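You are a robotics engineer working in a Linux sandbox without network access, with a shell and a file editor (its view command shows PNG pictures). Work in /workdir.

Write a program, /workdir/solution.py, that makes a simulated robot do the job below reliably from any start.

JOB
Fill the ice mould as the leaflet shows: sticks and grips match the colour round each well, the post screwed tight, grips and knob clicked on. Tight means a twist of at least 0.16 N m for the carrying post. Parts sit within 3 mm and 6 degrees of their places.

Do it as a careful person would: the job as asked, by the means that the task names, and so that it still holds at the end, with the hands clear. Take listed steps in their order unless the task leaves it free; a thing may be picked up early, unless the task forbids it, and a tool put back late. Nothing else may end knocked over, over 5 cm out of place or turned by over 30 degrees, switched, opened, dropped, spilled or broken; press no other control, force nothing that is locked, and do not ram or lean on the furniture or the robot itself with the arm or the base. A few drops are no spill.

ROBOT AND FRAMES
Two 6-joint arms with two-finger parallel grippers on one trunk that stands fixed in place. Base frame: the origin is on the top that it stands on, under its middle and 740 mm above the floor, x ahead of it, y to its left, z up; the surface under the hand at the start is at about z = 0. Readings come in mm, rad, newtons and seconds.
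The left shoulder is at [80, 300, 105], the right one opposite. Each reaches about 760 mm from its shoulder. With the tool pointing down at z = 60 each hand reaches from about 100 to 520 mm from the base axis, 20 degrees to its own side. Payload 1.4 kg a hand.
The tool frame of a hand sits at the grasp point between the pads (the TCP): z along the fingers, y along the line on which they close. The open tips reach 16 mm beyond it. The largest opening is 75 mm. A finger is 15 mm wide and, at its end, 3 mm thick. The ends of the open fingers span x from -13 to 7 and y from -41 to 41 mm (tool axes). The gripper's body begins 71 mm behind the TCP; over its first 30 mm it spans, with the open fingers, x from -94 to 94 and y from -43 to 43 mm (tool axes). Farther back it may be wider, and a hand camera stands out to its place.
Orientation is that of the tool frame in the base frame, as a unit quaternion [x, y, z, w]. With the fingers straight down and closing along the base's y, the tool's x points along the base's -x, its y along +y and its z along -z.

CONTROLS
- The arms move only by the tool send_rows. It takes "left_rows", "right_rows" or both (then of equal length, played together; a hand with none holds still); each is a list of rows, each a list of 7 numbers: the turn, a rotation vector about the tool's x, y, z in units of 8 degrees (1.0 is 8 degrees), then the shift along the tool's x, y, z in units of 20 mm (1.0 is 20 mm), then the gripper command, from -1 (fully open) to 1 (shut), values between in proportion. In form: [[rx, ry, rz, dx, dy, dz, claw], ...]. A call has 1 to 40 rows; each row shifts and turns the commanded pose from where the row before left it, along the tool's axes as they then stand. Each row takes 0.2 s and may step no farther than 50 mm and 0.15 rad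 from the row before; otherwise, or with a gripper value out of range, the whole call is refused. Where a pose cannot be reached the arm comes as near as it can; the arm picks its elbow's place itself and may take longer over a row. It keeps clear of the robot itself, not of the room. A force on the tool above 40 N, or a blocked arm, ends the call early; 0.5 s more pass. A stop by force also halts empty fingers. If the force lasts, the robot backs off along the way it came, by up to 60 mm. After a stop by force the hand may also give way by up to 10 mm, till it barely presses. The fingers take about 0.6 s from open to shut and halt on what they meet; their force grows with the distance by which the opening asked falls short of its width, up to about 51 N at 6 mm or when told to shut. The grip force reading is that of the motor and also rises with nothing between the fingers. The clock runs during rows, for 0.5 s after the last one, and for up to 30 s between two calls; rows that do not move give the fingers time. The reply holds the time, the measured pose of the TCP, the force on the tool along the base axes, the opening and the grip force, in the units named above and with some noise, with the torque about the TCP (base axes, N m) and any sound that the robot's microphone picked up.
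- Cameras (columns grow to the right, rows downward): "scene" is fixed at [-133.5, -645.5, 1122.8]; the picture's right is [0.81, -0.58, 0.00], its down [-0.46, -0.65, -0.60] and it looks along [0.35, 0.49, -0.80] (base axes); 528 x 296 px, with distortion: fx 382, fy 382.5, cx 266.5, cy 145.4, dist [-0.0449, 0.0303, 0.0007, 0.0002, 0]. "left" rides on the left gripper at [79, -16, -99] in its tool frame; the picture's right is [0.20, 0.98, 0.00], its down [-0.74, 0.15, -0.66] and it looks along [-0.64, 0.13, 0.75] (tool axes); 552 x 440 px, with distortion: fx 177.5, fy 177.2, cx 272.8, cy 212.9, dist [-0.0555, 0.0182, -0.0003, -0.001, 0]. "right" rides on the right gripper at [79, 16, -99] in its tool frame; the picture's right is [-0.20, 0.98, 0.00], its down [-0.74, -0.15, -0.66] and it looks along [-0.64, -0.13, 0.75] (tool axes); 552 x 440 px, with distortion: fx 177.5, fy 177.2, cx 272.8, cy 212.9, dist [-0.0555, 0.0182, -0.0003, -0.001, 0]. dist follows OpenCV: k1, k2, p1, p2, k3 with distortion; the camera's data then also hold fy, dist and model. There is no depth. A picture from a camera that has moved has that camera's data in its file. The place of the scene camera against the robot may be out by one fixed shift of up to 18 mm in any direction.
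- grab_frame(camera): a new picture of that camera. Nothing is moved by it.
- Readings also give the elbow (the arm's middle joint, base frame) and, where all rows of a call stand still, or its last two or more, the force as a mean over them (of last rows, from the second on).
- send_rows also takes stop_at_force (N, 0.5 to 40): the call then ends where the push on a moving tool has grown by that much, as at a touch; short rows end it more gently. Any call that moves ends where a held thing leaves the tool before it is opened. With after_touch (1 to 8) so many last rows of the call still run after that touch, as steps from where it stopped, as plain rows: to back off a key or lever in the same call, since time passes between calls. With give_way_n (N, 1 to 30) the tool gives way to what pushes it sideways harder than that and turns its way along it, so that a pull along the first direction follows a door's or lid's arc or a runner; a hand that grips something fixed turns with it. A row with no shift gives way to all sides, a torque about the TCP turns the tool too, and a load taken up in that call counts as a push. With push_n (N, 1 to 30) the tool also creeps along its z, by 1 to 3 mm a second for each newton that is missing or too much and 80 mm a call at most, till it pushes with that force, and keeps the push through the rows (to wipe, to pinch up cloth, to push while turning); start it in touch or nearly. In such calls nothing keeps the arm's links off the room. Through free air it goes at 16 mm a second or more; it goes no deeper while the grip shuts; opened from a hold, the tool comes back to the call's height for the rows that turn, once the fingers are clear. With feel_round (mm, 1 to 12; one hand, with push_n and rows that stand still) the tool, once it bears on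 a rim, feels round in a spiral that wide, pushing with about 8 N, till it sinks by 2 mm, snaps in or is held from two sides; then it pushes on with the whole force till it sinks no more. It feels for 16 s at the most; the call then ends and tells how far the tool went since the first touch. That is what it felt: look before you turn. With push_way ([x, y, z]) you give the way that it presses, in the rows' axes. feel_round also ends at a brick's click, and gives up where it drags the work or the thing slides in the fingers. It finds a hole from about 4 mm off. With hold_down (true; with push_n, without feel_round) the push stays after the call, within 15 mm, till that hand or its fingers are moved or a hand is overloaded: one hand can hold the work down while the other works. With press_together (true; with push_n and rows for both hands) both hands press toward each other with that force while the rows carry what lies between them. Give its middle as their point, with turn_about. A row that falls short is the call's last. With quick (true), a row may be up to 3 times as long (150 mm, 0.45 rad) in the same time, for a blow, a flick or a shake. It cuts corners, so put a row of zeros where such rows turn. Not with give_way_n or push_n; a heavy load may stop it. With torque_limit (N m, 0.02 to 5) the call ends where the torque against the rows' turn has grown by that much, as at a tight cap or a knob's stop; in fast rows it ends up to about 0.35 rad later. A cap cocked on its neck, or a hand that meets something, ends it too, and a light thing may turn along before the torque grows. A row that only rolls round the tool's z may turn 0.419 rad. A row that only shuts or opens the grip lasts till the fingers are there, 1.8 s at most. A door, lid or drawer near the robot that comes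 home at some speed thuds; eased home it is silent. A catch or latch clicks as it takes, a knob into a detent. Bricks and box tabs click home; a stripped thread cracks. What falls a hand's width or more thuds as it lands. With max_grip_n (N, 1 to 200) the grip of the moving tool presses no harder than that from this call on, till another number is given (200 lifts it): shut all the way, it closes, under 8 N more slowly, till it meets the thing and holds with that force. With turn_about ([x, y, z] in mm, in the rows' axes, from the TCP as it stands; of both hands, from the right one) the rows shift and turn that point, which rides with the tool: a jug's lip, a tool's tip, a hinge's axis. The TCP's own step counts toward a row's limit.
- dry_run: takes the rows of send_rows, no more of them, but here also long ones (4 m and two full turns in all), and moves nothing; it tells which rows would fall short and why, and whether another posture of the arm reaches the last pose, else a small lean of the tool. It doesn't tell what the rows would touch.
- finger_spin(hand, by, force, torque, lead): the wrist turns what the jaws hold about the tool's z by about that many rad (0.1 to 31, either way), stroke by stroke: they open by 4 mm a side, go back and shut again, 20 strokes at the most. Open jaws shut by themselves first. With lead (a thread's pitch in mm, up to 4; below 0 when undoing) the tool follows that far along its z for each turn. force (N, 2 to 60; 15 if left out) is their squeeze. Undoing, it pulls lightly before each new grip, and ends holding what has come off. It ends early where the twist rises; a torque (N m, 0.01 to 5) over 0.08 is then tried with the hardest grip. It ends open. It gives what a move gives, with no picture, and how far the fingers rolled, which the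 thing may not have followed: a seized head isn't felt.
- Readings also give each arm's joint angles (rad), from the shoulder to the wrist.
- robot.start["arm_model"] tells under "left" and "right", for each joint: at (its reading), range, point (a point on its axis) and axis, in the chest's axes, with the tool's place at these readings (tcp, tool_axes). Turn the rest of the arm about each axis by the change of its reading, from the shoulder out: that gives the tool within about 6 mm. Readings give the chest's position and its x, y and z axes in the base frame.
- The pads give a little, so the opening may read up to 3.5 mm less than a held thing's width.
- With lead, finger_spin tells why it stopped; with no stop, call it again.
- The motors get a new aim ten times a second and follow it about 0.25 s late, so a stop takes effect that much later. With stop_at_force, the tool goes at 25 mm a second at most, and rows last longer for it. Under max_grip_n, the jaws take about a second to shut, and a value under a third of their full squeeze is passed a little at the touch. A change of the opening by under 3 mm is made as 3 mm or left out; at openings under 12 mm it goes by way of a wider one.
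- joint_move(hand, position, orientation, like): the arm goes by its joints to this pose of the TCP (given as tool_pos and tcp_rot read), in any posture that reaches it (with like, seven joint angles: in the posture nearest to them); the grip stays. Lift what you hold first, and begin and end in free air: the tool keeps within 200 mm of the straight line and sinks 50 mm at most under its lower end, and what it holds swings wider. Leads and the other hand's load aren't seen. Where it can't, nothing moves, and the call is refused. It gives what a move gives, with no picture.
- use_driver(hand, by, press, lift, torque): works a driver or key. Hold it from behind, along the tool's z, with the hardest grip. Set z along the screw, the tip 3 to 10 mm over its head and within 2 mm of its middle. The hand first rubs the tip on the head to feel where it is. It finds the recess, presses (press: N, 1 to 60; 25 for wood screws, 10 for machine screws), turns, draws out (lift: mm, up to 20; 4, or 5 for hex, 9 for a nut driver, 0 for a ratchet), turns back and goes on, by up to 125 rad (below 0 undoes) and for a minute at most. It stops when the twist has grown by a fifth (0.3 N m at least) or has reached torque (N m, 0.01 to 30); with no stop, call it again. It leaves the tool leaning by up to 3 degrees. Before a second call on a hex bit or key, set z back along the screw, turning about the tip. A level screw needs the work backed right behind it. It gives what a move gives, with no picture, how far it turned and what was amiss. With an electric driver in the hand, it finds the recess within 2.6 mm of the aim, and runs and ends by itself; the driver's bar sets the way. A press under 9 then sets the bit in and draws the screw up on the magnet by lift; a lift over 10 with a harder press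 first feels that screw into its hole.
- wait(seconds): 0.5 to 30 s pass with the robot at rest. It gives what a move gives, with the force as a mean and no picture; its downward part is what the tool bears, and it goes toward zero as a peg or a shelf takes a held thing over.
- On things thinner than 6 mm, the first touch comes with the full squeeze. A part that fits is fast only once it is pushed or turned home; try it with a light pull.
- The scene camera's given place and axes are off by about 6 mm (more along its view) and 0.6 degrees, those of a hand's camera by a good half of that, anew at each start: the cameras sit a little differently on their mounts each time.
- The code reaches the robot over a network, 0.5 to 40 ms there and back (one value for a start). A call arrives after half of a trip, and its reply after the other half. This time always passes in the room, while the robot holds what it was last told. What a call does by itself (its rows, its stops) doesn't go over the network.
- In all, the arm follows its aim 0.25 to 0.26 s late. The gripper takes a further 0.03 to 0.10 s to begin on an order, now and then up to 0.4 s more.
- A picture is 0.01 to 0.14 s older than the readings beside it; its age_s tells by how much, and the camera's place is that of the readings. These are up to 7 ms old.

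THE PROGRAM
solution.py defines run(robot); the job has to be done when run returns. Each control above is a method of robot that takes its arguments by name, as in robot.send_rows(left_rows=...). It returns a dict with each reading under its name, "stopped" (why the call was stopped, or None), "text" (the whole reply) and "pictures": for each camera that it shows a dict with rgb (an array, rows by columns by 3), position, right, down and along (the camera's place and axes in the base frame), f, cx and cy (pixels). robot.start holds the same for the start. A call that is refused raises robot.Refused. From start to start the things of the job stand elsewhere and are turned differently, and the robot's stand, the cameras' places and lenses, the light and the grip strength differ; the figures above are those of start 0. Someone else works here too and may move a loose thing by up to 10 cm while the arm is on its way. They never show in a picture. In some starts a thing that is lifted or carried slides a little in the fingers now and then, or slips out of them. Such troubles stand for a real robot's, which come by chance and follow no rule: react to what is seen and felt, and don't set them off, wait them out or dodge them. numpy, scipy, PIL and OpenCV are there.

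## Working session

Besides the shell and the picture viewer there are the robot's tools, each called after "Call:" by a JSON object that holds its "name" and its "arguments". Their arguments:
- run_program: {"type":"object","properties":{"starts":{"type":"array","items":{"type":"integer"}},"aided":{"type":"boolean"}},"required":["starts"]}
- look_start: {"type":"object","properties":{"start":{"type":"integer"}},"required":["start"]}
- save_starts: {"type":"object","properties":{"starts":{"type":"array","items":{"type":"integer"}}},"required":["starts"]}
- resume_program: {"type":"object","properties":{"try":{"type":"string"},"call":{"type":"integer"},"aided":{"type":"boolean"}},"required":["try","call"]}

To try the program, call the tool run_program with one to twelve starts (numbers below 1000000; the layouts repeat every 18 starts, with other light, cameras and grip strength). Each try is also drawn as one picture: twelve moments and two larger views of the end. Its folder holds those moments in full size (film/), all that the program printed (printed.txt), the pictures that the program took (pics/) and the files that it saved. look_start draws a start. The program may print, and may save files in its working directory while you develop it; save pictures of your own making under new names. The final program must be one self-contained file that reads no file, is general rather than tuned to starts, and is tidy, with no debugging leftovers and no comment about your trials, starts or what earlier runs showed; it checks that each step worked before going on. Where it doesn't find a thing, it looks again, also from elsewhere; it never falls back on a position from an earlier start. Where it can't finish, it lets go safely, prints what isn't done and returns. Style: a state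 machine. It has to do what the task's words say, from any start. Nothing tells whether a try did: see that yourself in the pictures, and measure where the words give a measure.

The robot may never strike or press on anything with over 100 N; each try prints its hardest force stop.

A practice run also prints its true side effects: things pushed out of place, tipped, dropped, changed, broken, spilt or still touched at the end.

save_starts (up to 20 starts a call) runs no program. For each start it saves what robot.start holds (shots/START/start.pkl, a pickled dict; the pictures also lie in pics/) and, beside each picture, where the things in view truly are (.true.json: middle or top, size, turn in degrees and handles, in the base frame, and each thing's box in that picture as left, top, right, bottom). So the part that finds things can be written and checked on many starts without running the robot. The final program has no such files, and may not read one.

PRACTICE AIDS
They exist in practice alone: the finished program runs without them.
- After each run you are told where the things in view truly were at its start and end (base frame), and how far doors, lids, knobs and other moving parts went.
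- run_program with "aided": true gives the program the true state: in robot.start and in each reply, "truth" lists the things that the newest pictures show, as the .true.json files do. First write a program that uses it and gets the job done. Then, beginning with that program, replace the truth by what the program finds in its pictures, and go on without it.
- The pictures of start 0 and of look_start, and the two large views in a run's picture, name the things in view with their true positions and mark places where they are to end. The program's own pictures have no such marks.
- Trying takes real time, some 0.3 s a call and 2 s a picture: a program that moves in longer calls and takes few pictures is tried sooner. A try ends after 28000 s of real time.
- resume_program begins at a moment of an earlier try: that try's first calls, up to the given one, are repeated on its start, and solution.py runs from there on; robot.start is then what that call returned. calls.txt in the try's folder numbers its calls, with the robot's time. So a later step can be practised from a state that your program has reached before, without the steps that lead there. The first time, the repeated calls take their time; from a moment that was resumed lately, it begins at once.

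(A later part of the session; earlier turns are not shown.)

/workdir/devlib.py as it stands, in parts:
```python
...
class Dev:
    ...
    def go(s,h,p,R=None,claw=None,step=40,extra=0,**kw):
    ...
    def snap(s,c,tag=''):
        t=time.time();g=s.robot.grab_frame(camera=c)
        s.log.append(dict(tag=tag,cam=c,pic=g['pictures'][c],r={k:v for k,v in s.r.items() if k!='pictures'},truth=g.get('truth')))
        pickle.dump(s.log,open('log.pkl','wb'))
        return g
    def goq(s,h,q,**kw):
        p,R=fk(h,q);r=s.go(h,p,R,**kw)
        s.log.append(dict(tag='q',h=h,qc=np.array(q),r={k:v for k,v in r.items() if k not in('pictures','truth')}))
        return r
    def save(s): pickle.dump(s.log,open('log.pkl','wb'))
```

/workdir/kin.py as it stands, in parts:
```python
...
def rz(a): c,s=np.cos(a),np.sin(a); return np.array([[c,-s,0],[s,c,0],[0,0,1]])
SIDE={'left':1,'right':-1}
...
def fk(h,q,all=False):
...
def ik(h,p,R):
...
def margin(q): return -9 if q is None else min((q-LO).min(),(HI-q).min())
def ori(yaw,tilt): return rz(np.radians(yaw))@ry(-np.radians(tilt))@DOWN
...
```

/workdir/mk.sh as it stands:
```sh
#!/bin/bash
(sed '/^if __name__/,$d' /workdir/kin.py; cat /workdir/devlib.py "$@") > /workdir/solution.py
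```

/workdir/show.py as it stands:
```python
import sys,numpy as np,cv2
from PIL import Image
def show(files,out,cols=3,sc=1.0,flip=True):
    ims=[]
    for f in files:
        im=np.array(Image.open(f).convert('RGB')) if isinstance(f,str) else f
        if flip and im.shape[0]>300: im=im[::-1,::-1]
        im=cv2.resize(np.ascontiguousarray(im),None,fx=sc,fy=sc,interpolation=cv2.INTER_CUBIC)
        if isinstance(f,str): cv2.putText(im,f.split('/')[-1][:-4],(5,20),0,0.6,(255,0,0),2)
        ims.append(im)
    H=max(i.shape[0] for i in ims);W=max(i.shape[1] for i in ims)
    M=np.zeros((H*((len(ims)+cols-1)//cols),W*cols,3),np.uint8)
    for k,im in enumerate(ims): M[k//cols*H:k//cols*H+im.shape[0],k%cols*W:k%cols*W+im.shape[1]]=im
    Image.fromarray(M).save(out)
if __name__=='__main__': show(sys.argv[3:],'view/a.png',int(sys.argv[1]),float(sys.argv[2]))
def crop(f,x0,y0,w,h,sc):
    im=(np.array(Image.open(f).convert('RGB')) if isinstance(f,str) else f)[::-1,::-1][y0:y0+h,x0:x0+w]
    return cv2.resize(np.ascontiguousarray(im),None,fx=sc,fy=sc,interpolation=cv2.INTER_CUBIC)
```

View /workdir/view/a.png

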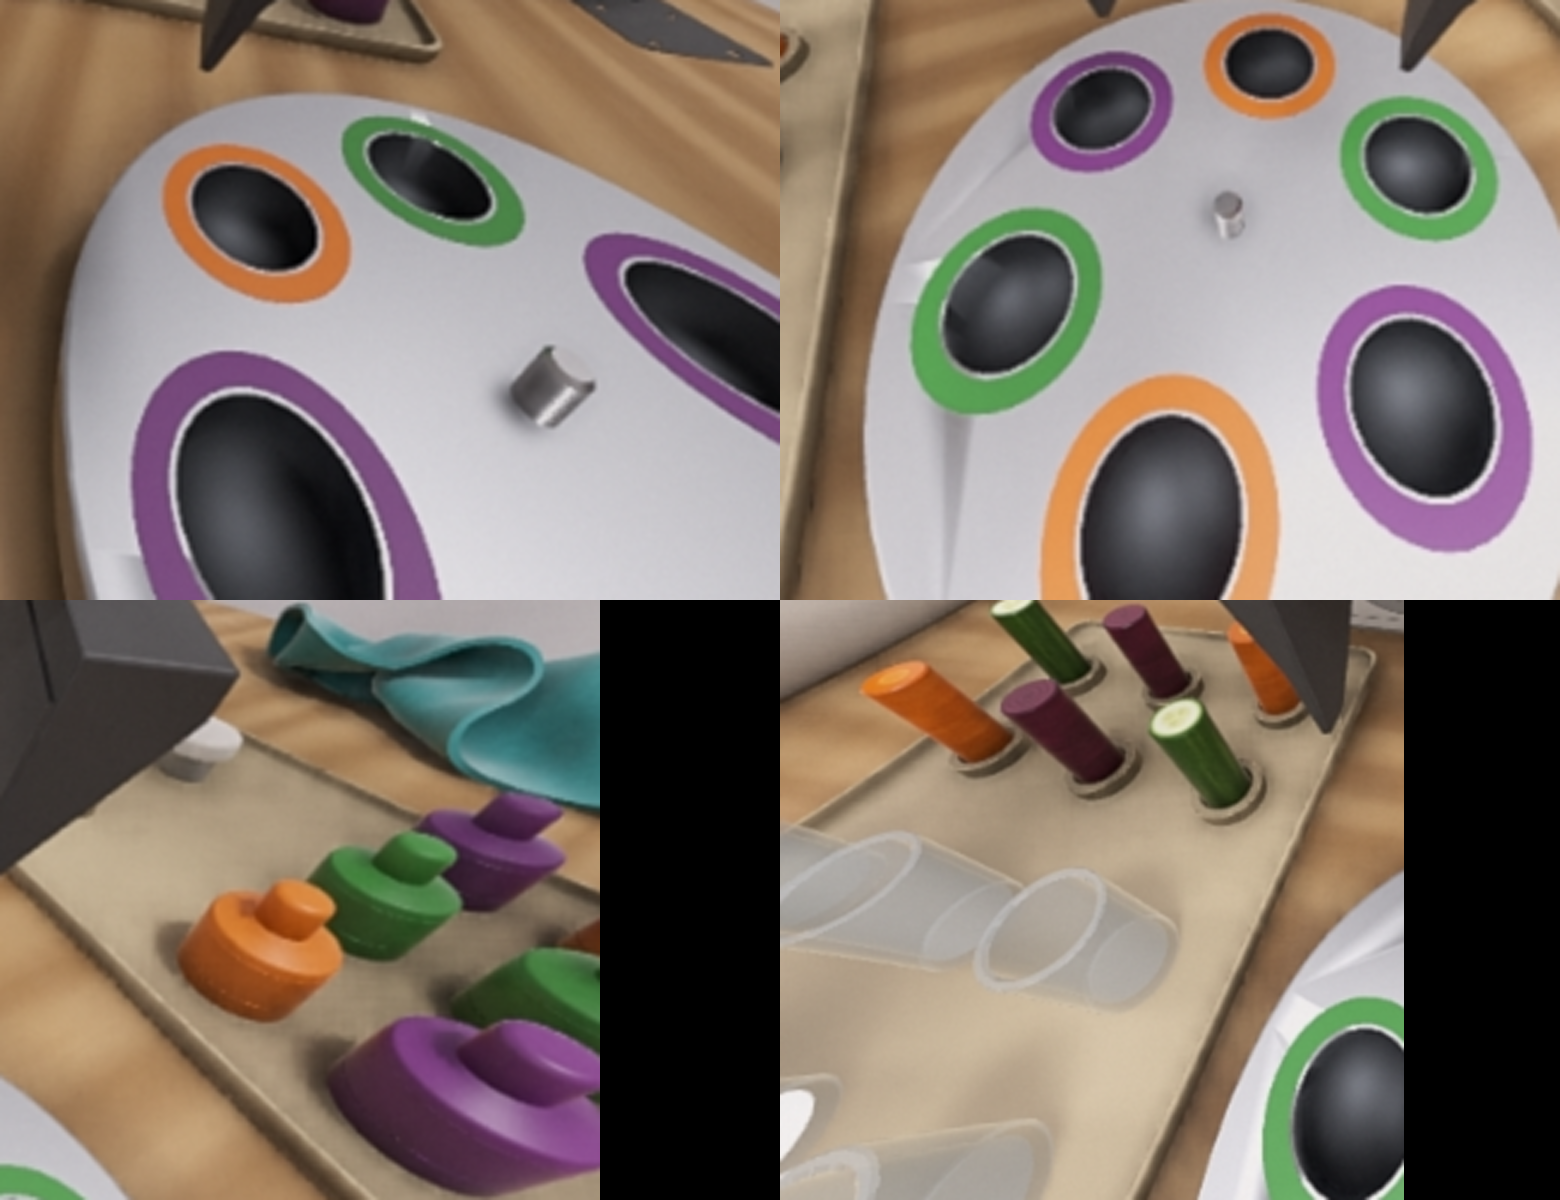

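```bash
cd /workdir; cat > vis0.py <<'E'
import numpy as np, cv2, pickle
from kin import *
from scipy.optimize import least_squares
np.set_printoptions(precision=2,suppress=True,linewidth=200)
class Cam:
    def __init__(s,pic):
        s.rgb=pic['rgb'];s.p=np.array(pic['position'],float)
        R=np.array([pic['right'],pic['down'],pic['along']],float).T
        u,_,v=np.linalg.svd(R);s.R=u@v
        s.f=np.array([pic['f'],pic.get('fy',pic['f'])]);s.c=np.array([pic['cx'],pic['cy']]);s.d=np.array(pic.get('dist',np.zeros(5)),float)
        s.img=s.rgb.astype(np.float32)
    def pix(s,X):
        z=np.maximum(X[...,2],1e-3);x=X[...,0]/z;y=X[...,1]/z;k1,k2,p1,p2,k3=s.d
        r2=np.minimum(x*x+y*y,6);g=1+r2*(k1+r2*(k2+r2*k3))
        return np.stack([x*g+2*p1*x*y+p2*(r2+2*x*x),y*g+p1*(r2+2*y*y)+2*p2*x*y],-1)*s.f+s.c
    def proj(s,X,p=None,R=None):
        p=s.p if p is None else p;R=s.R if R is None else R
        return s.pix((np.asarray(X,float)-p)@R)
    def ray(s,uv):
        uv=np.atleast_2d(np.asarray(uv,float));t=(uv-s.c)/s.f;x=t.copy()
        for i in range(30):
            x=x+0.7*(t-(s.pix(np.c_[x,np.ones(len(x))])-s.c)/s.f)
        return np.c_[x,np.ones(len(x))]
    def sample(s,uv,img=None):
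        uv=uv.astype(np.float32)
        return cv2.remap(s.img if img is None else img,uv[...,0],uv[...,1],cv2.INTER_LINEAR,borderMode=cv2.BORDER_REPLICATE)
    def inside(s,uv,m=3):
        return (uv[...,0]>m)&(uv[...,1]>m)&(uv[...,0]<s.rgb.shape[1]-1-m)&(uv[...,1]<s.rgb.shape[0]-1-m)
def circle(c,r,n=48):
    a=np.arange(n)*2*np.pi/n;d=np.c_[np.cos(a),np.sin(a),0*a]
    return np.asarray(c,float)+r*d,d
def draw(cam,curves,sc=2,flip=True,p=None,R=None):
    im=cv2.resize(cam.rgb,None,fx=sc,fy=sc,interpolation=cv2.INTER_CUBIC)
    for X in curves:
        uv=cam.proj(X,p,R) if X.shape[-1]==3 else X
        for u in uv:
            if abs(u).max()<2000: cv2.circle(im,tuple(np.round(((u+.5)*sc-.5)*8).astype(int)),6,(255,0,0),-1,cv2.LINE_AA,3)
    return im[::-1,::-1].copy() if flip else im
E
cat > c1.py <<'E'
from vis0 import *
from show import *
L=[e for e in pickle.load(open('runs/005_start3/log.pkl','rb')) if e['tag']=='block']
B=np.array([295,18,0.]);yaw=np.radians(-6)
def wells(Rp,zt): return [B+[Rp*np.cos(yaw+np.pi/6+k*np.pi/3),Rp*np.sin(yaw+np.pi/6+k*np.pi/3),zt] for k in range(6)]
def fitpose(cam,g,it=(14,10,6,4,3,3)):
    p,R=cam.p.copy(),cam.R.copy()
    mx=cam.img.max(2);mn=cam.img.min(2);ch=(mx-mn)
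    for rng in it:
        X=[];D=[];K=[]
        for k,w in enumerate(wells(g[0],30)):
            x,d=circle(w,g[1]);X.append(x);D.append(d);K+= [k]*len(x)
        X=np.vstack(X);D=np.vstack(D);K=np.array(K)
        u=cam.proj(X,p,R);t=cam.proj(X+np.cross([0,0,1],D)*.1,p,R)-u;n=np.c_[t[:,1],-t[:,0]];n/=np.linalg.norm(n,axis=1)[:,None]+1e-9
        n*=np.sign(((cam.proj(X+D*.1,p,R)-u)*n).sum(1))[:,None]
        s=np.arange(-rng-1,rng+1.01,.25)
        P=cam.sample(u[:,None]+s[None,:,None]*n[:,None],ch)
        G=P[:,:-8]-P[:,8:];j=G.argmax(1);st=G.max(1)
        Gp=np.pad(G,((0,0),(6,6)));idx=j[:,None]+np.arange(13);Wt=np.maximum(np.take_along_axis(Gp,idx,1)-st[:,None]*.5,0)
        off=s[4:-4][j]+(Wt*(np.arange(13)-6)*.25).sum(1)/(Wt.sum(1)+1e-9)
        ok=cam.inside(u,6)&(st>30)&(((X-p)@R)[:,2]>20)
        m=u+off[:,None]*n
        if ok.sum()<40: return None
        def res(x): return ((cam.proj(X[ok],p+x[:3],Rot.from_rotvec(x[3:]/200).as_matrix()@R)-m[ok])*n[ok]).sum(1)
        r=least_squares(lambda x:np.r_[res(x),x*.03],np.zeros(6),loss='cauchy',f_scale=rng/8)
        p=p+r.x[:3];R=Rot.from_rotvec(r.x[3:]/200).as_matrix()@R
    e=res(np.zeros(6));good=abs(e)<.7
    return p,R,m[ok][good],n[ok][good],K[ok][good],D[ok][good],np.std(e[good]),good.mean()
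if __name__=='__main__':
    ims=[]
    for e in L[2:8:1]:
        cam=Cam(e['pic'])
        ims.append(draw(cam,[circle(w,25)[0] for w in wells(68,30)]+[circle(B+[0,0,30],100,150)[0]],1))
    show(ims,'view/a.png',3,1,False)
E
python3 c1.py
```

```text
(no output)
```

View /workdir/view/a.png

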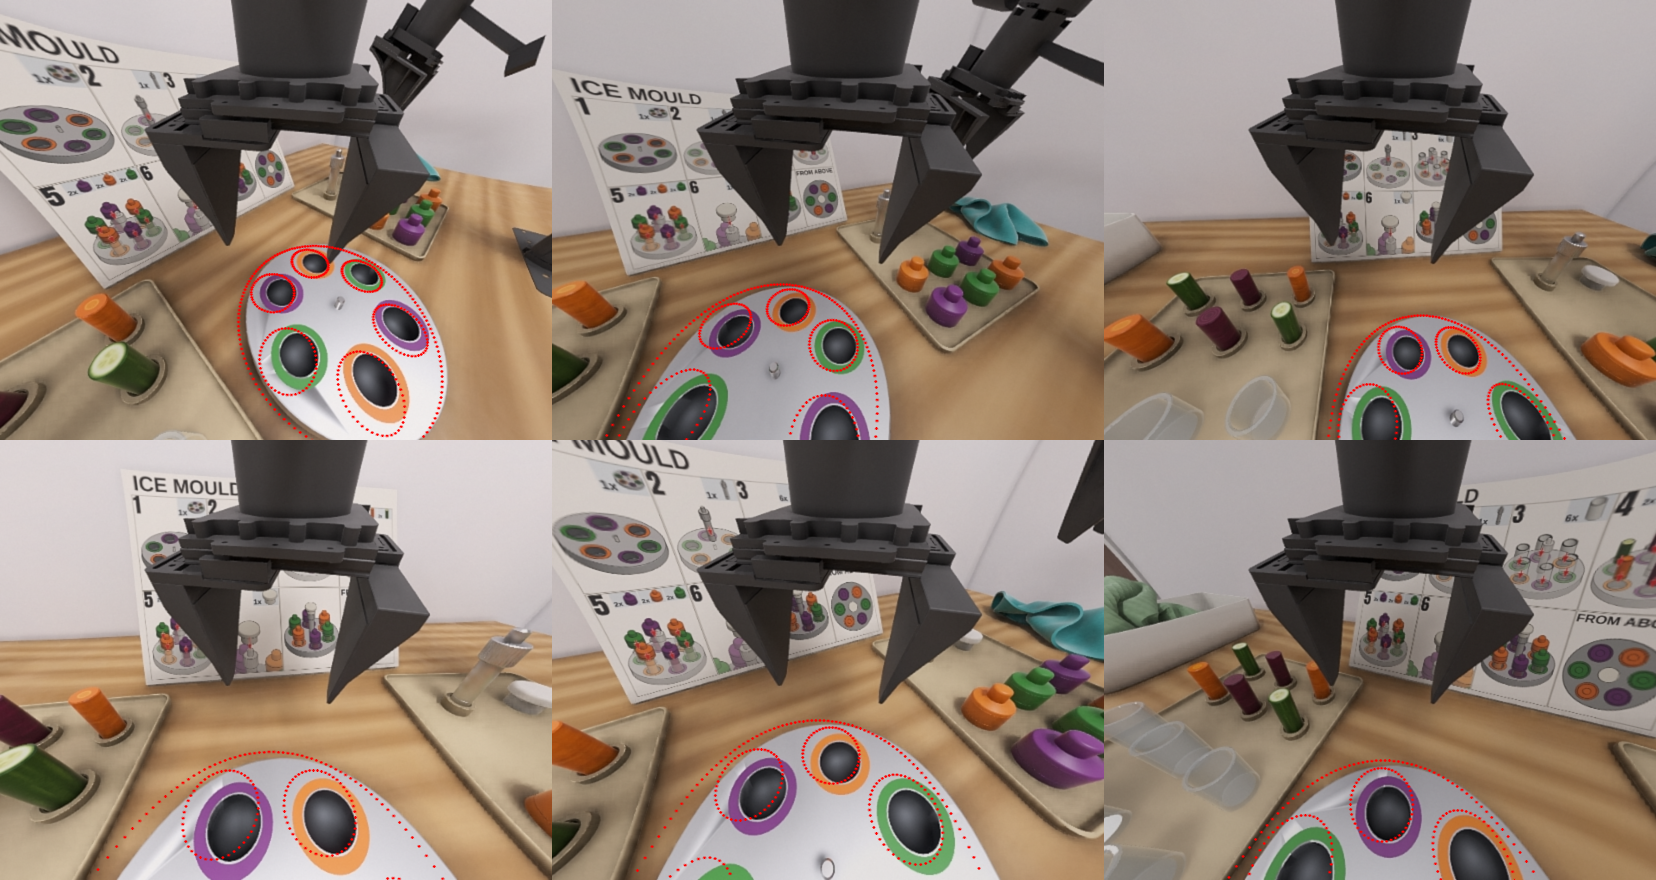

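```bash
cd /workdir; cat > c2.py <<'E'
from c1 import *
g=np.array([68,25.])
def rimedges(cam,p,R,c,r,feat,rng=4,n=120,thr=15):
    X,D=circle(c,r,n)
    u=cam.proj(X,p,R);t=cam.proj(X+np.cross([0,0,1],D)*.1,p,R)-u;nn=np.c_[t[:,1],-t[:,0]];nn/=np.linalg.norm(nn,axis=1)[:,None]+1e-9
    nn*=np.sign(((cam.proj(X+D*.1,p,R)-u)*nn).sum(1))[:,None]
    s=np.arange(-rng-1,rng+1.01,.25);P=cam.sample(u[:,None]+s[None,:,None]*nn[:,None],feat)
    G=P[:,8:]-P[:,:-8];j=G.argmax(1);st=G.max(1)
    Gp=np.pad(G,((0,0),(6,6)));idx=j[:,None]+np.arange(13);Wt=np.maximum(np.take_along_axis(Gp,idx,1)-st[:,None]*.5,0)
    off=s[4:-4][j]+(Wt*(np.arange(13)-6)*.25).sum(1)/(Wt.sum(1)+1e-9)
    ok=cam.inside(u,6)&(st>thr)
    m=u+off[:,None]*nn
    d=cam.ray(m)@R.T;Y=p+d*((c[2]-p[2])/d[:,2])[:,None]
    return np.linalg.norm((Y-c)[:,:2],axis=1)[ok],((X-p)*D).sum(1)[ok]>0
for it in range(3):
    F=[]
    for e in L:
        cam=Cam(e['pic']);f=fitpose(cam,g)
        if f is not None and len(set(f[4]))>=4 and f[7]>.75: F.append((cam,f,e))
    def res(x):
        W=np.array(wells(g[0],30));out=[]
        for i,(cam,f,e) in enumerate(F):
            y=x[1+6*i:7+6*i];X=W[f[4]]+f[5]*x[0]
            out.append(((cam.proj(X,f[0]+y[:3],Rot.from_rotvec(y[3:]/200).as_matrix()@f[1])-f[2])*f[3]).sum(1))
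        return np.concatenate(out)
    r=least_squares(res,np.r_[g[1],np.zeros(6*len(F))]);g[1]=r.x[0];print(len(F),g,np.std(r.fun))
for cam,f,e in F:
    ch=cam.img.max(2)-cam.img.min(2)
    rr,far=rimedges(cam,f[0],f[1],B+[0,0,30],100,ch,6)
    hole=[np.median(rimedges(cam,f[0],f[1],w,18,cam.img.mean(2),3,48)[0]) for w in wells(g[0],30)]
    print(e['cam'],'dp',f[0]-cam.p,'dR',np.degrees(Rot.from_matrix(f[1]@cam.R.T).as_rotvec()),'z',cam.p[2],'sd %.2f %.2f'%f[6:],len(f[2]),'rim %.2f'%np.median(rr[far]),'hole %.2f'%np.nanmedian(hole))
E
python3 c2.py 2>/dev/null
```

```text
(no output)
```

```bash
cd /workdir; python3 c2.py 2>&1 | tail; python3 -c "
from c1 import *
for e in L:
    cam=Cam(e['pic']);f=fitpose(cam,[68,25])
    if f: print(f[0]-cam.p,f[6:],set(f[4].tolist()))
"|head
```

```text
    return np.atleast_1d(self.fun(x))
                         ~~~~~~~~^^^
    return self.f(x, *self.args, **self.kwargs)
           ~~~~~~^^^^^^^^^^^^^^^^^^^^^^^^^^^^^^
  File "/workdir/c2.py", line 25, in res
    return np.concatenate(out)
           ~~~~~~~~~~~~~~^^^^^
ValueError: need at least one array to concatenate
[13.32 -6.74  1.71] (np.float64(0.2574972664692535), np.float64(0.71875)) {4, 5}
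[ 6.38  3.84 11.25] (np.float64(0.2922299506287283), np.float64(0.37969924812030076)) {0, 1, 2, 3, 4, 5}
[ -3.66 -17.26   1.46] (np.float64(0.2743426207154146), np.float64(0.7142857142857143)) {0, 1, 3, 4, 5}
[  0.53 -18.27  22.98] (np.float64(0.27831309541467525), np.float64(0.6747967479674797)) {0, 1, 4, 5}
[ 11.9  -16.2    6.06] (np.float64(0.35134187098162956), np.float64(0.7887323943661971)) {0, 5}
[  0.47 -11.53   6.89] (np.float64(0.3237241684549195), np.float64(0.5736434108527132)) {0, 1, 4, 5}
[31.43  7.34  7.46] (np.float64(0.2902574851114493), np.float64(0.6403508771929824)) {0, 1, 5}
[11.83  3.17 14.41] (np.float64(0.3042326433978535), np.float64(0.4267241379310345)) {0, 1, 2, 3, 4, 5}
[ 2.36 23.59  6.12] (np.float64(0.30076797645261133), np.float64(0.6495726495726496)) {0, 1, 4, 5}
[ 1.7  -2.92  7.77] (np.float64(0.3042365739053197), np.float64(0.4117647058823529)) {0, 1, 2, 3, 4, 5}
```

```bash
cd /workdir; python3 -c "
from c1 import *
for rr in (23.5,24,24.5,25,25.5,26,26.5,27):
  o=[]
  for e in L[2:14:2]:
    cam=Cam(e['pic']);f=fitpose(cam,[68,rr])
    if f: o.append(f[7])
  print(rr,np.array(o))
"
```

```text
23.5 [0.33 0.63 0.51 0.76 0.47 0.61]
24 [0.33 0.64 0.57 0.64 0.46 0.6 ]
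24.5 [0.35 0.66 0.47 0.66 0.72 0.51]
25 [0.38 0.67 0.57 0.64 0.65 0.48]
25.5 [0.47 0.66 0.59 0.66 0.63 0.52]
26 [0.68 0.7  0.65 0.67 0.64 0.58]
26.5 [0.96 0.99 0.86 0.76 0.94 0.88]
27 [1. 1. 1. 1. 1. 1.]
```

```bash
cd /workdir; sed -i 's/g=np.array(\[68,25.\])/g=np.array([68,27.])/' c2.py; python3 c2.py 2>&1 | grep -v -i warn
```

```text
  return _methods._mean(a, axis=axis, dtype=dtype,
  ret = ret.dtype.type(ret / rcount)
21 [68.  26.9] 0.12161623527651222
21 [68.  26.9] 0.12136156171155299
21 [68.  26.9] 0.12128719704827909
left dp [ 5.77  7.34 14.68] dR [ 1.89  0.17 -0.98] z 213.9 sd 0.13 1.00 268 rim 105.12 hole 17.87
left dp [ 0.38  2.02 12.38] dR [ 2.14 -0.47 -1.29] z 224.4 sd 0.11 1.00 152 rim 105.46 hole 17.95
left dp [ 3.59  5.56 16.1 ] dR [ 1.99  0.61 -1.27] z 249.7 sd 0.10 1.00 131 rim 105.34 hole 18.02
left dp [ 6.55  1.29 11.64] dR [ 2.05 -0.11 -1.03] z 186.6 sd 0.10 1.00 149 rim 105.19 hole 18.14
left dp [ 5.59  2.56 11.65] dR [ 1.73  0.13 -1.43] z 190.9 sd 0.11 1.00 137 rim 105.17 hole 18.20
left dp [ 8.03  7.66 14.29] dR [ 1.84  0.4  -1.06] z 191.3 sd 0.11 1.00 232 rim 104.91 hole 17.87
left dp [ 1.08  0.14 13.9 ] dR [ 2.31  0.15 -1.45] z 236.8 sd 0.08 1.00 132 rim 105.56 hole 18.07
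left dp [ 2.53  3.73 11.75] dR [ 2.18 -0.4  -1.  ] z 192.1 sd 0.11 1.00 256 rim 105.30 hole 18.02
left dp [ 0.44 -0.08  8.15] dR [ 2.72  0.13 -1.46] z 187.7 sd 0.09 1.00 136 rim 105.21 hole 18.15
left dp [ 5.56  8.92 12.1 ] dR [ 1.69  0.3  -1.14] z 167.2 sd 0.13 1.00 209 rim 104.52 hole 17.88
left dp [ 3.64  3.72 14.39] dR [ 2.06 -0.16 -1.02] z 246.4 sd 0.11 1.00 167 rim 105.52 hole 17.99
right dp [-13.92   2.45   7.46] dR [-0.32 -2.87  0.59] z 189.1 sd 0.09 1.00 143 rim 104.79 hole 18.20
right dp [  0.72 -10.44  16.25] dR [-0.4  -3.75  1.  ] z 239.1 sd 0.13 1.00 287 rim 105.04 hole 17.91
right dp [-12.03  -1.75   8.93] dR [-0.35 -3.    0.92] z 221.5 sd 0.08 1.00 175 rim 105.07 hole 18.18
right dp [-3.86 -5.38  7.81] dR [ 0.19 -3.34  1.08] z 177.0 sd 0.11 1.00 251 rim 105.00 hole 18.18
right dp [-0.09 -2.68 11.87] dR [ 0.25 -3.87  0.83] z 199.7 sd 0.12 1.00 181 rim 105.22 hole 18.25
right dp [-4.57 -2.7   8.02] dR [ 0.08 -3.87  0.63] z 164.6 sd 0.12 1.00 136 rim 105.11 hole 18.22
right dp [-10.41  -4.65   8.8 ] dR [-0.39 -3.2   1.29] z 206.2 sd 0.11 1.00 223 rim 105.14 hole 18.18
right dp [-5.42 -8.57 11.62] dR [-0.66 -3.57  0.86] z 229.8 sd 0.12 1.00 225 rim 105.16 hole 18.17
right dp [-11.65  -2.87   9.79] dR [-0.05 -3.38  1.01] z 231.7 sd 0.10 1.00 222 rim 105.14 hole 18.19
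right dp [-14.04   1.31   5.06] dR [-0.22 -3.15  0.78] z 169.3 sd 0.12 1.00 196 rim 104.85 hole 18.20
```

```bash
cd /workdir; sed -i 's/g=np.array(\[68,27.\])/g=np.array([65,25.7])/' c2.py; cat >> c2.py <<'E'
pickle.dump([(e['cam'],cam.p,cam.R,f[0],f[1],e['r']) for cam,f,e in F],open('poses5.pkl','wb'))
E
python3 c2.py 2>&1 | grep -v -i warn | cut -c1-150
```

```text
  return _methods._mean(a, axis=axis, dtype=dtype,
  ret = ret.dtype.type(ret / rcount)
21 [65.   25.71] 0.12131270491111122
21 [65.   25.71] 0.12115280367686324
21 [65.   25.71] 0.12117182818988625
left dp [6.27 1.86 5.92] dR [ 1.89  0.17 -0.98] z 213.9 sd 0.13 1.00 268 rim 100.62 hole 17.10
left dp [3.92 2.15 3.25] dR [ 2.13 -0.47 -1.29] z 224.4 sd 0.11 1.00 152 rim 100.89 hole 17.15
left dp [4.94 1.98 5.71] dR [ 1.99  0.61 -1.27] z 249.7 sd 0.10 1.00 130 rim 100.72 hole 17.21
left dp [6.65 1.34 4.22] dR [ 2.06 -0.11 -1.03] z 186.6 sd 0.09 1.00 149 rim 100.64 hole 17.34
left dp [4.87 0.93 4.  ] dR [ 1.71  0.11 -1.43] z 190.9 sd 0.12 1.00 137 rim 100.69 hole 17.39
left dp [7.06 1.41 6.54] dR [ 1.84  0.4  -1.06] z 191.3 sd 0.11 1.00 232 rim 100.52 hole 17.10
left dp [ 2.06 -0.2   4.16] dR [ 2.31  0.15 -1.45] z 236.8 sd 0.08 1.00 132 rim 100.94 hole 17.28
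left dp [5.65 2.81 4.07] dR [ 2.18 -0.4  -1.  ] z 192.1 sd 0.11 1.00 255 rim 100.78 hole 17.22
left dp [2.42 1.68 0.83] dR [ 2.73  0.13 -1.45] z 187.7 sd 0.09 1.00 136 rim 100.60 hole 17.35
left dp [4.93 1.6  5.51] dR [ 1.69  0.3  -1.14] z 167.2 sd 0.13 1.00 208 rim 100.18 hole 17.10
left dp [5.47 2.22 4.22] dR [ 2.07 -0.16 -1.02] z 246.4 sd 0.11 1.00 168 rim 100.92 hole 17.21
right dp [-9.86  2.69  0.11] dR [-0.32 -2.87  0.59] z 189.1 sd 0.09 1.00 143 rim 100.26 hole 17.41
right dp [-2.48 -2.04  6.31] dR [-0.4  -3.75  1.  ] z 239.1 sd 0.13 1.00 287 rim 100.69 hole 17.12
right dp [-9.69  0.72  0.1 ] dR [-0.35 -3.    0.92] z 221.5 sd 0.08 1.00 175 rim 100.47 hole 17.38
right dp [-3.77 -1.01  0.98] dR [ 0.19 -3.34  1.08] z 177.0 sd 0.12 1.00 251 rim 100.49 hole 17.37
right dp [-2.38  0.65  3.86] dR [ 0.25 -3.87  0.83] z 199.7 sd 0.12 1.00 181 rim 100.75 hole 17.41
right dp [-5.23  0.01  1.76] dR [ 0.07 -3.88  0.62] z 164.6 sd 0.12 1.00 135 rim 100.61 hole 17.41
right dp [-9.25  0.07  0.64] dR [-0.39 -3.2   1.29] z 206.2 sd 0.11 1.00 223 rim 100.67 hole 17.40
right dp [-6.2  -1.8   2.29] dR [-0.66 -3.57  0.86] z 229.8 sd 0.12 1.00 225 rim 100.63 hole 17.39
right dp [-9.01  0.67  0.46] dR [-0.05 -3.38  1.01] z 231.7 sd 0.10 1.00 222 rim 100.66 hole 17.39
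right dp [-9.75  1.63 -1.3 ] dR [-0.22 -3.15  0.78] z 169.3 sd 0.12 1.00 196 rim 100.29 hole 17.40
```

```bash
cd /workdir; cat > c3.py <<'E'
from vis0 import *
P=pickle.load(open('poses5.pkl','rb'))
def qof(h,r): return ik(h,np.array(r[h+'_tool_pos']),Rot.from_quat(r[h+'_tcp_rot']).as_matrix())
for h in SIDE:
    D=[x for x in P if x[0]==h]
    print(h,'mount pos',np.array([fk(h,qof(h,x[5]))[1].T@(x[1]-fk(h,qof(h,x[5]))[0]) for x in D]).mean(0))
    def pred(x,d):
        q=qof(h,d[5]);p,R,J=fk(h,q,True)
        mp=R.T@(d[1]-p);mR=R.T@d[2]
        e=np.array([np.cos(-SIDE[h]*q[0]),np.sin(-SIDE[h]*q[0]),0]);com=p-R@[30,0,130]
        tq=np.array([0,(J[1]-J[0])@e*1.5+(J[2]-J[0])@e*1+(com-J[0])@e*1.3,(J[2]-J[1])@e*1+(com-J[1])@e*1.3,(com-J[2])@e*1.3,0,0])*1e-2
        p,R=fk(h,q+x[:6]/1000+tq*np.r_[0,x[12:15],0,0]/1000)
        return p+R@(mp+x[6:9])+x[15:18],rz(x[18]/1000)@R@Rot.from_rotvec(x[9:12]/1000).as_matrix()@mR
    def res(x):
        o=[]
        for d in D:
            p,R=pred(x,d);dr=Rot.from_matrix(R@d[4].T).as_rotvec()
            # error of block centre as seen
            b=np.array([295,18,30.]);o+=list(p+R@d[4].T@(b-d[3])-b)+list(dr*150)
        return np.array(o)
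    for name,sg in (('off+mount',[50]*6+[3]*3+[6]*3+[1e-3]*3+[.5,.5,2,5]),('+sag',[50]*6+[3]*3+[6]*3+[10]*3+[.5,.5,2,5])):
        r=least_squares(lambda x:np.r_[res(x)/.5,x/sg],np.zeros(19));print(name,r.x,res(r.x).reshape(-1,6).std(0))
    print(res(r.x).reshape(-1,6))
E
python3 c3.py
```

```text
left mount pos [ 79.2  -16.16 -98.92]
off+mount [ -3.1   20.76  -8.8   12.51  19.42 -20.48  -1.04  -0.08  -6.35  -0.62  -0.21   0.41  -0.     0.     0.     1.78  -1.     2.37  -6.81] [1.04 1.26 0.73 0.47 0.6  0.6 ]
+sag [ -3.62  30.08 -74.79  20.1   18.27 -20.45  -0.03  -0.15  -2.95  -1.82  -1.07   0.37  -0.45   9.08   7.48   1.41  -0.75   4.37  -7.62] [0.91 1.25 0.68 0.51 0.49 0.6 ]
[[-0.38 -0.55  0.49 -0.04 -0.17 -0.51]
 [ 0.55  0.02  0.44  0.07  0.46  0.78]
 [ 0.6   0.95 -1.12  0.42 -0.49  0.65]
 [-1.82  0.53 -0.41 -0.54  0.03 -0.47]
 [-1.31  1.42 -0.43  0.01  0.81  0.17]
 [ 0.08 -1.32  0.63 -0.53 -0.83 -0.72]
 [ 1.23  1.01 -1.11 -0.84  0.62  0.6 ]
 [-1.09 -2.54  0.28 -0.64  0.74 -0.62]
 [ 0.43 -0.27  1.03 -1.01  0.32  1.02]
 [ 0.69  2.02 -0.45  0.69  0.1   0.62]
 [-0.39 -0.52  0.36 -0.1   0.07 -0.03]]
right mount pos [ 78.73  15.85 -99.25]
off+mount [ 22.05 -18.17   4.2  -25.46  32.21 -15.57   6.31   1.09  -2.12   8.85   1.14  -0.28   0.     0.     0.    -0.82   0.27  -1.46  -7.21] [0.88 0.88 1.09 0.38 0.3  0.44]
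+sag [ 22.05 -41.54 -21.22 -24.74  32.45 -15.85   6.85   1.16   0.14   8.68   2.34  -0.23   1.83   4.27   6.71  -0.61   0.68  -0.41  -7.24] [0.83 0.88 0.84 0.32 0.45 0.44]
[[ 0.03  0.21 -0.    0.68  0.21  0.17]
 [ 0.56  0.82 -1.71  0.2   0.01  0.21]
 [-0.35  0.8  -0.12 -0.22 -0.09  0.39]
 [-1.2   0.01  1.67  0.07 -0.23  1.38]
 [-0.68 -0.82 -0.28  0.18  0.73  0.36]
 [-0.74 -0.45  0.02 -0.09  1.24  0.32]
 [ 1.64 -0.35 -0.26 -0.27 -0.24 -0.24]
 [ 0.42  1.11 -0.35  0.29  0.13  0.  ]
 [ 1.05 -2.07  0.   -0.02  0.09 -0.24]
 [-0.13  0.06  1.04  0.7   0.57 -0.02]]
```

```bash
cd /workdir
cat > e3.py <<'E'
def run(robot):
    d=Dev(robot)
    d.go('right',[330,-330,190],ori(0,25))
    d.go('left',[350,291,170],ori(0,20))
    def g(h,p,yaw,tilt,tag,cam=None,**kw):
        q=ik(h,np.array(p,float),ori(yaw,tilt))
        if margin(q)<0.04: print('skip',h,p,yaw,tilt,q);return
        d.goq(h,q,extra=2,**kw)
        if tag: d.snap(cam or h,tag)
    g('left',[340,70,140],0,10,None)
    g('right',[300,-130,210],55,50,'hand')
    g('right',[340,-110,230],60,50,'hand')
    g('right',[400,-130,200],60,45,'hand')
    g('left',[340,70,140],-50,10,'hand',cam='right')
    g('left',[340,70,140],50,10,'hand',cam='right')
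    g('left',[340,70,140],0,10,'hand',cam='right',claw=0)
    d.snap('left','half')
    g('left',[340,70,140],0,10,'hand',cam='right',claw=1)
    d.snap('left','shut')
    g('left',[340,185,150],0,20,'tray',claw=-1)
    g('left',[400,185,120],0,30,'tray')
    g('left',[330,185,110],0,30,'tray')
    g('left',[262,185,110],0,20,'tray')
    g('left',[262,185,75],0,30,'tray')
    g('left',[262,185,150],0,20,None)
    g('left',[350,291,170],0,20,'tray')
    g('right',[330,-260,200],0,30,'tray')
    g('right',[400,-290,140],0,40,'tray')
    g('right',[450,-335,90],0,30,'tray')
    g('right',[440,-335,150],0,40,'tray')
    g('right',[450,-250,160],10,50,'tray')
    g('right',[330,-278,150],0,30,'tray')
    g('right',[300,-278,100],0,30,'tray')
    g('right',[300,-278,170],0,10,'tray')
    d.save()
E
./mk.sh e3.py
```

```text
(no output)
```

Call:
{"name": "run_program", "arguments": {"starts": [3], "aided": true}}

```text
start 3: the program ran to its end; ended at 43 s after 48 calls; force stops 0; side effects: none; picture: runs/006_start3/film.png
truly, at the start (base frame, mm): freezer block middle [374.0, 10.0, 22.0], turned -96.0 degrees; mould tube middle [262.0, 335.0, 29.0], turned -90.0 degrees; cucumber stick middle [397.0, 185.0, 34.0], turned -90.0 degrees; mould tube middle [262.0, 260.0, 29.0], turned -90.0 degrees; carrot stick middle [397.0, 335.0, 34.0], turned -90.0 degrees; mould tube middle [262.0, 185.0, 29.0], turned -90.0 degrees; beetroot stick middle [457.0, 260.0, 34.0], turned -90.0 degrees; mould tube middle [322.0, 335.0, 29.0], turned -90.0 degrees; cucumber stick middle [457.0, 335.0, 34.0], turned -90.0 degrees; mould tube middle [322.0, 260.0, 29.0], turned -90.0 degrees; carrot stick middle [457.0, 185.0, 34.0], turned -90.0 degrees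; mould tube middle [322.0, 185.0, 29.0], turned -90.0 degrees; beetroot stick middle [397.0, 260.0, 34.0], turned -90.0 degrees; carrying post middle [438.0, -240.0, 61.0], turned -96.0 degrees; carrying knob middle [429.0, -335.0, 20.0], turned -96.0 degrees; green grip middle [314.0, -278.0, 29.0], turned -96.0 degrees
truly, at the end (base frame, mm): freezer block middle [374.0, 10.0, 22.0], turned -96.0 degrees; mould tube middle [262.0, 335.0, 29.0], turned -90.0 degrees; cucumber stick middle [397.0, 185.0, 34.0], turned -90.0 degrees; mould tube middle [262.0, 260.0, 29.0], turned -90.0 degrees; carrot stick middle [397.0, 335.0, 34.0], turned -90.0 degrees; mould tube middle [262.0, 185.0, 29.0], turned -90.0 degrees; beetroot stick middle [457.0, 260.0, 34.0], turned -90.0 degrees; mould tube middle [322.0, 335.0, 29.0], turned -90.0 degrees; cucumber stick middle [457.0, 335.0, 34.0], turned -90.0 degrees; mould tube middle [322.0, 260.0, 29.0], turned -90.0 degrees; carrot stick middle [457.0, 185.0, 34.0], turned -90.0 degrees; mould tube middle [322.0, 185.0, 29.0], turned -90.0 degrees; beetroot stick middle [397.0, 260.0, 34.0], turned -90.0 degrees; carrying post middle [438.0, -240.0, 61.0], turned -96.0 degrees; carrying knob middle [429.0, -335.0, 20.0], turned -96.0 degrees; green grip middle [314.0, -278.0, 29.0], turned -96.0 degrees
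[-1.3  -0.44 -0.92] F [-7.4, 6.9, -5.0] gap 75.0 None 4.6 1.39 []
right [ 300. -130.  210.] err [ 2.3 -6.4 -2.9] [-0.91  1.34 -1.72] F [4.2, 0.3, 4.8] gap 75.0 None 7.1 1.63 []
right [ 340. -110.  230.] err [ 1.  -0.5 -2.2] [-0.18 -0.58 -0.52] F [-6.4, 1.0, -6.0] gap 75.0 None 8.4 0.92 []
right [ 400. -130.  200.] err [ 0.2 -1.5 -2.6] [-0.19 -0.63 -0.53] F [-6.1, 0.4, -4.8] gap 75.0 None 9.8 0.96 []
left [340.  70. 140.] err [-1.9  7.9  2.5] [ 0.57 -0.09  1.44] F [-7.2, 6.3, -4.5] gap 75.0 None 12.1 2.57 []
left [340.  70. 140.] err [-1.2 -4.2  1.8] [-1.26 -0.53 -1.4 ] F [-4.1, 2.0, -2.6] gap 75.0 None 15.6 4.47 []
left [340.  70. 140.] err [-4.5  8.3  2.2] [1.26 0.36 1.38] F [-5.1, 4.7, -2.5] gap 37.9 None 18.0 2.82 []
left [340.  70. 140.] err [-4.3  7.8  2.4] [1.17 0.24 1.14] F [-7.1, 6.2, -4.7] gap 0.0 None 19.5 1.16 []
left [340. 185. 150.] err [-1.1 -2.7 -3.3] [-0.14  1.47  0.79] F [5.3, -2.5, 4.0] gap 74.8 None 21.1 1.19 []
left [400. 185. 120.] err [-4.  -2.4  6.2] [-1.25  0.09 -0.22] F [-0.5, -0.8, 4.1] gap 74.8 None 22.4 1.34 []
left [330. 185. 110.] err [ 3.5 -0.7 -0.1] [-0.24  0.82 -0.89] F [6.2, -1.2, 3.0] gap 74.8 None 23.8 1.65 []
left [262. 185. 110.] err [12.3 -1.3  4.3] [ 0.34 -1.43  0.06] F [5.0, -0.7, 3.3] gap 74.8 None 25.1 1.1 []
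left [262. 185.  75.] err [-0.4  1.6  0.5] [ 0.48  1.65 -0.46] F [5.6, -2.8, 3.1] gap 74.8 None 26.4 1.24 []
left [262. 185. 150.] err [-1.3 -0.2 -4.5] [ 0.05 -1.09  0.36] F [-5.7, 1.0, -4.9] gap 74.8 None 27.8 1.31 []
left [350. 291. 170.] err [-3.5  0.8 -2.6] [ 0.5  -0.62  1.13] F [-5.3, -0.6, -4.2] gap 74.8 None 29.5 1.74 []
right [ 330. -260.  200.] err [5.5 5.6 0.7] [ 0.61 -0.74  1.71] F [2.6, 1.9, 2.2] gap 75.0 None 32.0 3.17 []
right [ 400. -290.  140.] err [-2.9 -0.6  6.2] [-0.21  0.12 -0.44] F [-0.9, 2.2, 2.0] gap 75.0 None 33.6 2.36 []
right [ 450. -335.   90.] err [-7.2  0.8 -0.8] [-0.66  0.2  -0.65] F [-6.1, 2.6, -2.3] gap 75.0 None 35.1 2.18 []
right [ 440. -335.  150.] err [ 0.5  1.1 -1.6] [-0.21  0.59 -0.44] F [1.5, 1.0, 0.7] gap 75.0 None 36.4 2.01 []
right [ 450. -250.  160.] err [ 0.8  0.3 -3.5] [-0.14  2.    0.78] F [7.5, -1.7, 2.4] gap 75.0 None 38.0 2.01 []
right [ 330. -278.  150.] err [10.5  4.9  1.8] [ 0.81 -1.21  1.4 ] F [4.8, -0.8, 1.9] gap 75.0 None 39.7 2.14 []
right [ 300. -278.  100.] err [-1.5  0.6  0.3] [0.65 1.51 1.12] F [4.5, -1.0, 2.7] gap 75.0 None 41.0 1.85 []
right [ 300. -278.  170.] err [-0.5  0.7 -2. ] [-0.75 -0.91  0.63] F [-5.3, 0.5, -4.8] gap 75.0 None 42.6 1.77 []
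```

```bash
cd /workdir; ls runs/006_start3/pics/*.png | xargs -n1 basename | tr '\n' ' '; python3 show.py 3 1 $(ls runs/006_start3/pics/*.png | sed -n 4,12p)
```

```text
000_left.png 000_right.png 000_scene.png 006_right.png 008_right.png 010_right.png 012_right.png 015_right.png 017_right.png 018_left.png 020_right.png 021_left.png 024_left.png 026_left.png 028_left.png 030_left.png 033_left.png 036_left.png 039_right.png 041_right.png 043_right.png 045_right.png 048_right.png 050_right.png 052_right.png 054_right.png 
```

View /workdir/view/a.png

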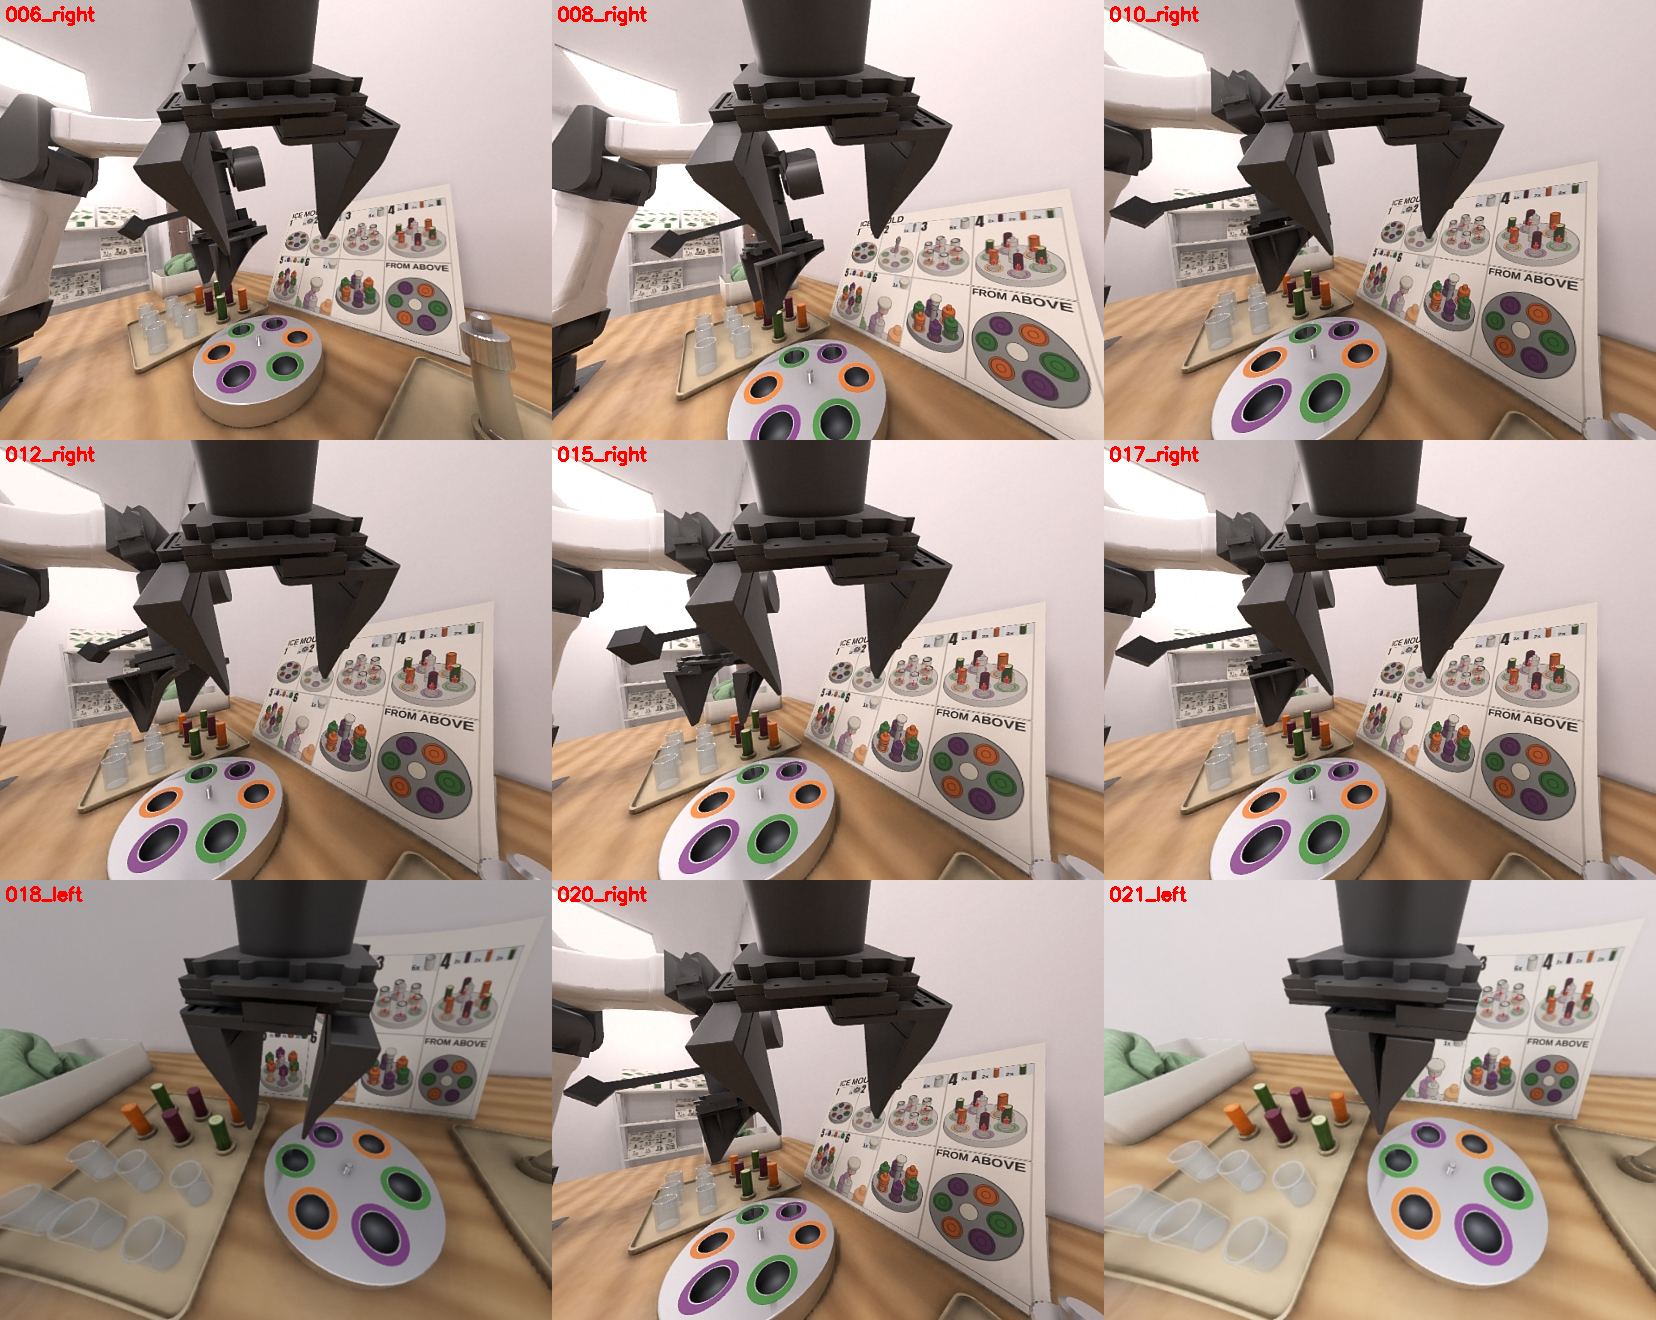

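```bash
cd /workdir; cat > c4.py <<'E'
import c1
from c1 import *
c1.B[:]=[374,10,0]
L=[e for e in pickle.load(open('runs/006_start3/log.pkl','rb')) if 'pic' in e]
def toolof(e,cam,p,R):
    h=e['cam'];tp=np.array(e['r'][h+'_tool_pos']);tR=Rot.from_quat(e['r'][h+'_tcp_rot']).as_matrix()
    dR=R@cam.R.T
    return p+dR@(tp-cam.p),dR@tR
def rect(cam,p,R,o,ex,ey,xr,yr,sc,gain=1.):
    xs=np.arange(xr[0],xr[1],1/sc);ys=np.arange(yr[0],yr[1],1/sc)
    X=o+xs[None,:,None]*ex+ys[:,None,None]*ey
    im=cam.sample(cam.proj(X,p,R));im=(255*np.clip(im/255,0,1)**gain).astype(np.uint8).copy()
    st=20 if sc<5 else 10
    for x in range(-300,300,st):
        if xr[0]<=x<xr[1]:
            c=int((x-xr[0])*sc);im[::3,c]=(255,0,0);cv2.putText(im,str(x),(c+1,12),0,.38,(0,0,255),1)
        if yr[0]<=x<yr[1]:
            c=int((x-yr[0])*sc);im[c,::3]=(255,0,0);cv2.putText(im,str(x),(1,c+12),0,.38,(0,0,255),1)
    return im
if __name__=='__main__':
    cl=Cam(L[8]['pic']);fl=fitpose(cl,[65,25.7],(20,14,10,6,4,3,3));print(fl[6:],fl[0]-cl.p)
    cr=Cam(L[7]['pic']);fr=fitpose(cr,[65,25.7],(20,14,10,6,4,3,3));print(fr[6:],fr[0]-cr.p)
    tp,tR=toolof(L[8],cl,fl[0],fl[1])
    print('right cam in left tool',tR.T@(fr[0]-tp))
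    a=rect(cr,fr[0],fr[1],tp,tR[:,0],tR[:,2],(-120,140),(-200,30),3,.5)
    c0=Cam(L[9]['pic']);t0,R0=toolof(L[9],c0,c0.p,c0.R)
    b=rect(c0,c0.p,c0.R,t0+R0[:,1]*37.5,R0[:,0],R0[:,2],(-70,40),(-90,25),6,.5)
    c=rect(c0,c0.p,c0.R,t0-R0[:,1]*37.5,R0[:,0],R0[:,2],(-70,40),(-90,25),6,.5)
    show([a,b,c],'view/a.png',3,.85,False)
E
python3 c4.py
```

```text
(np.float64(0.10196593316014291), np.float64(1.0)) [3.2  4.35 5.21]
(np.float64(0.1463831207912295), np.float64(1.0)) [-5.39 -4.72  3.16]
right cam in left tool [   7.36 -316.23  -88.35]
```

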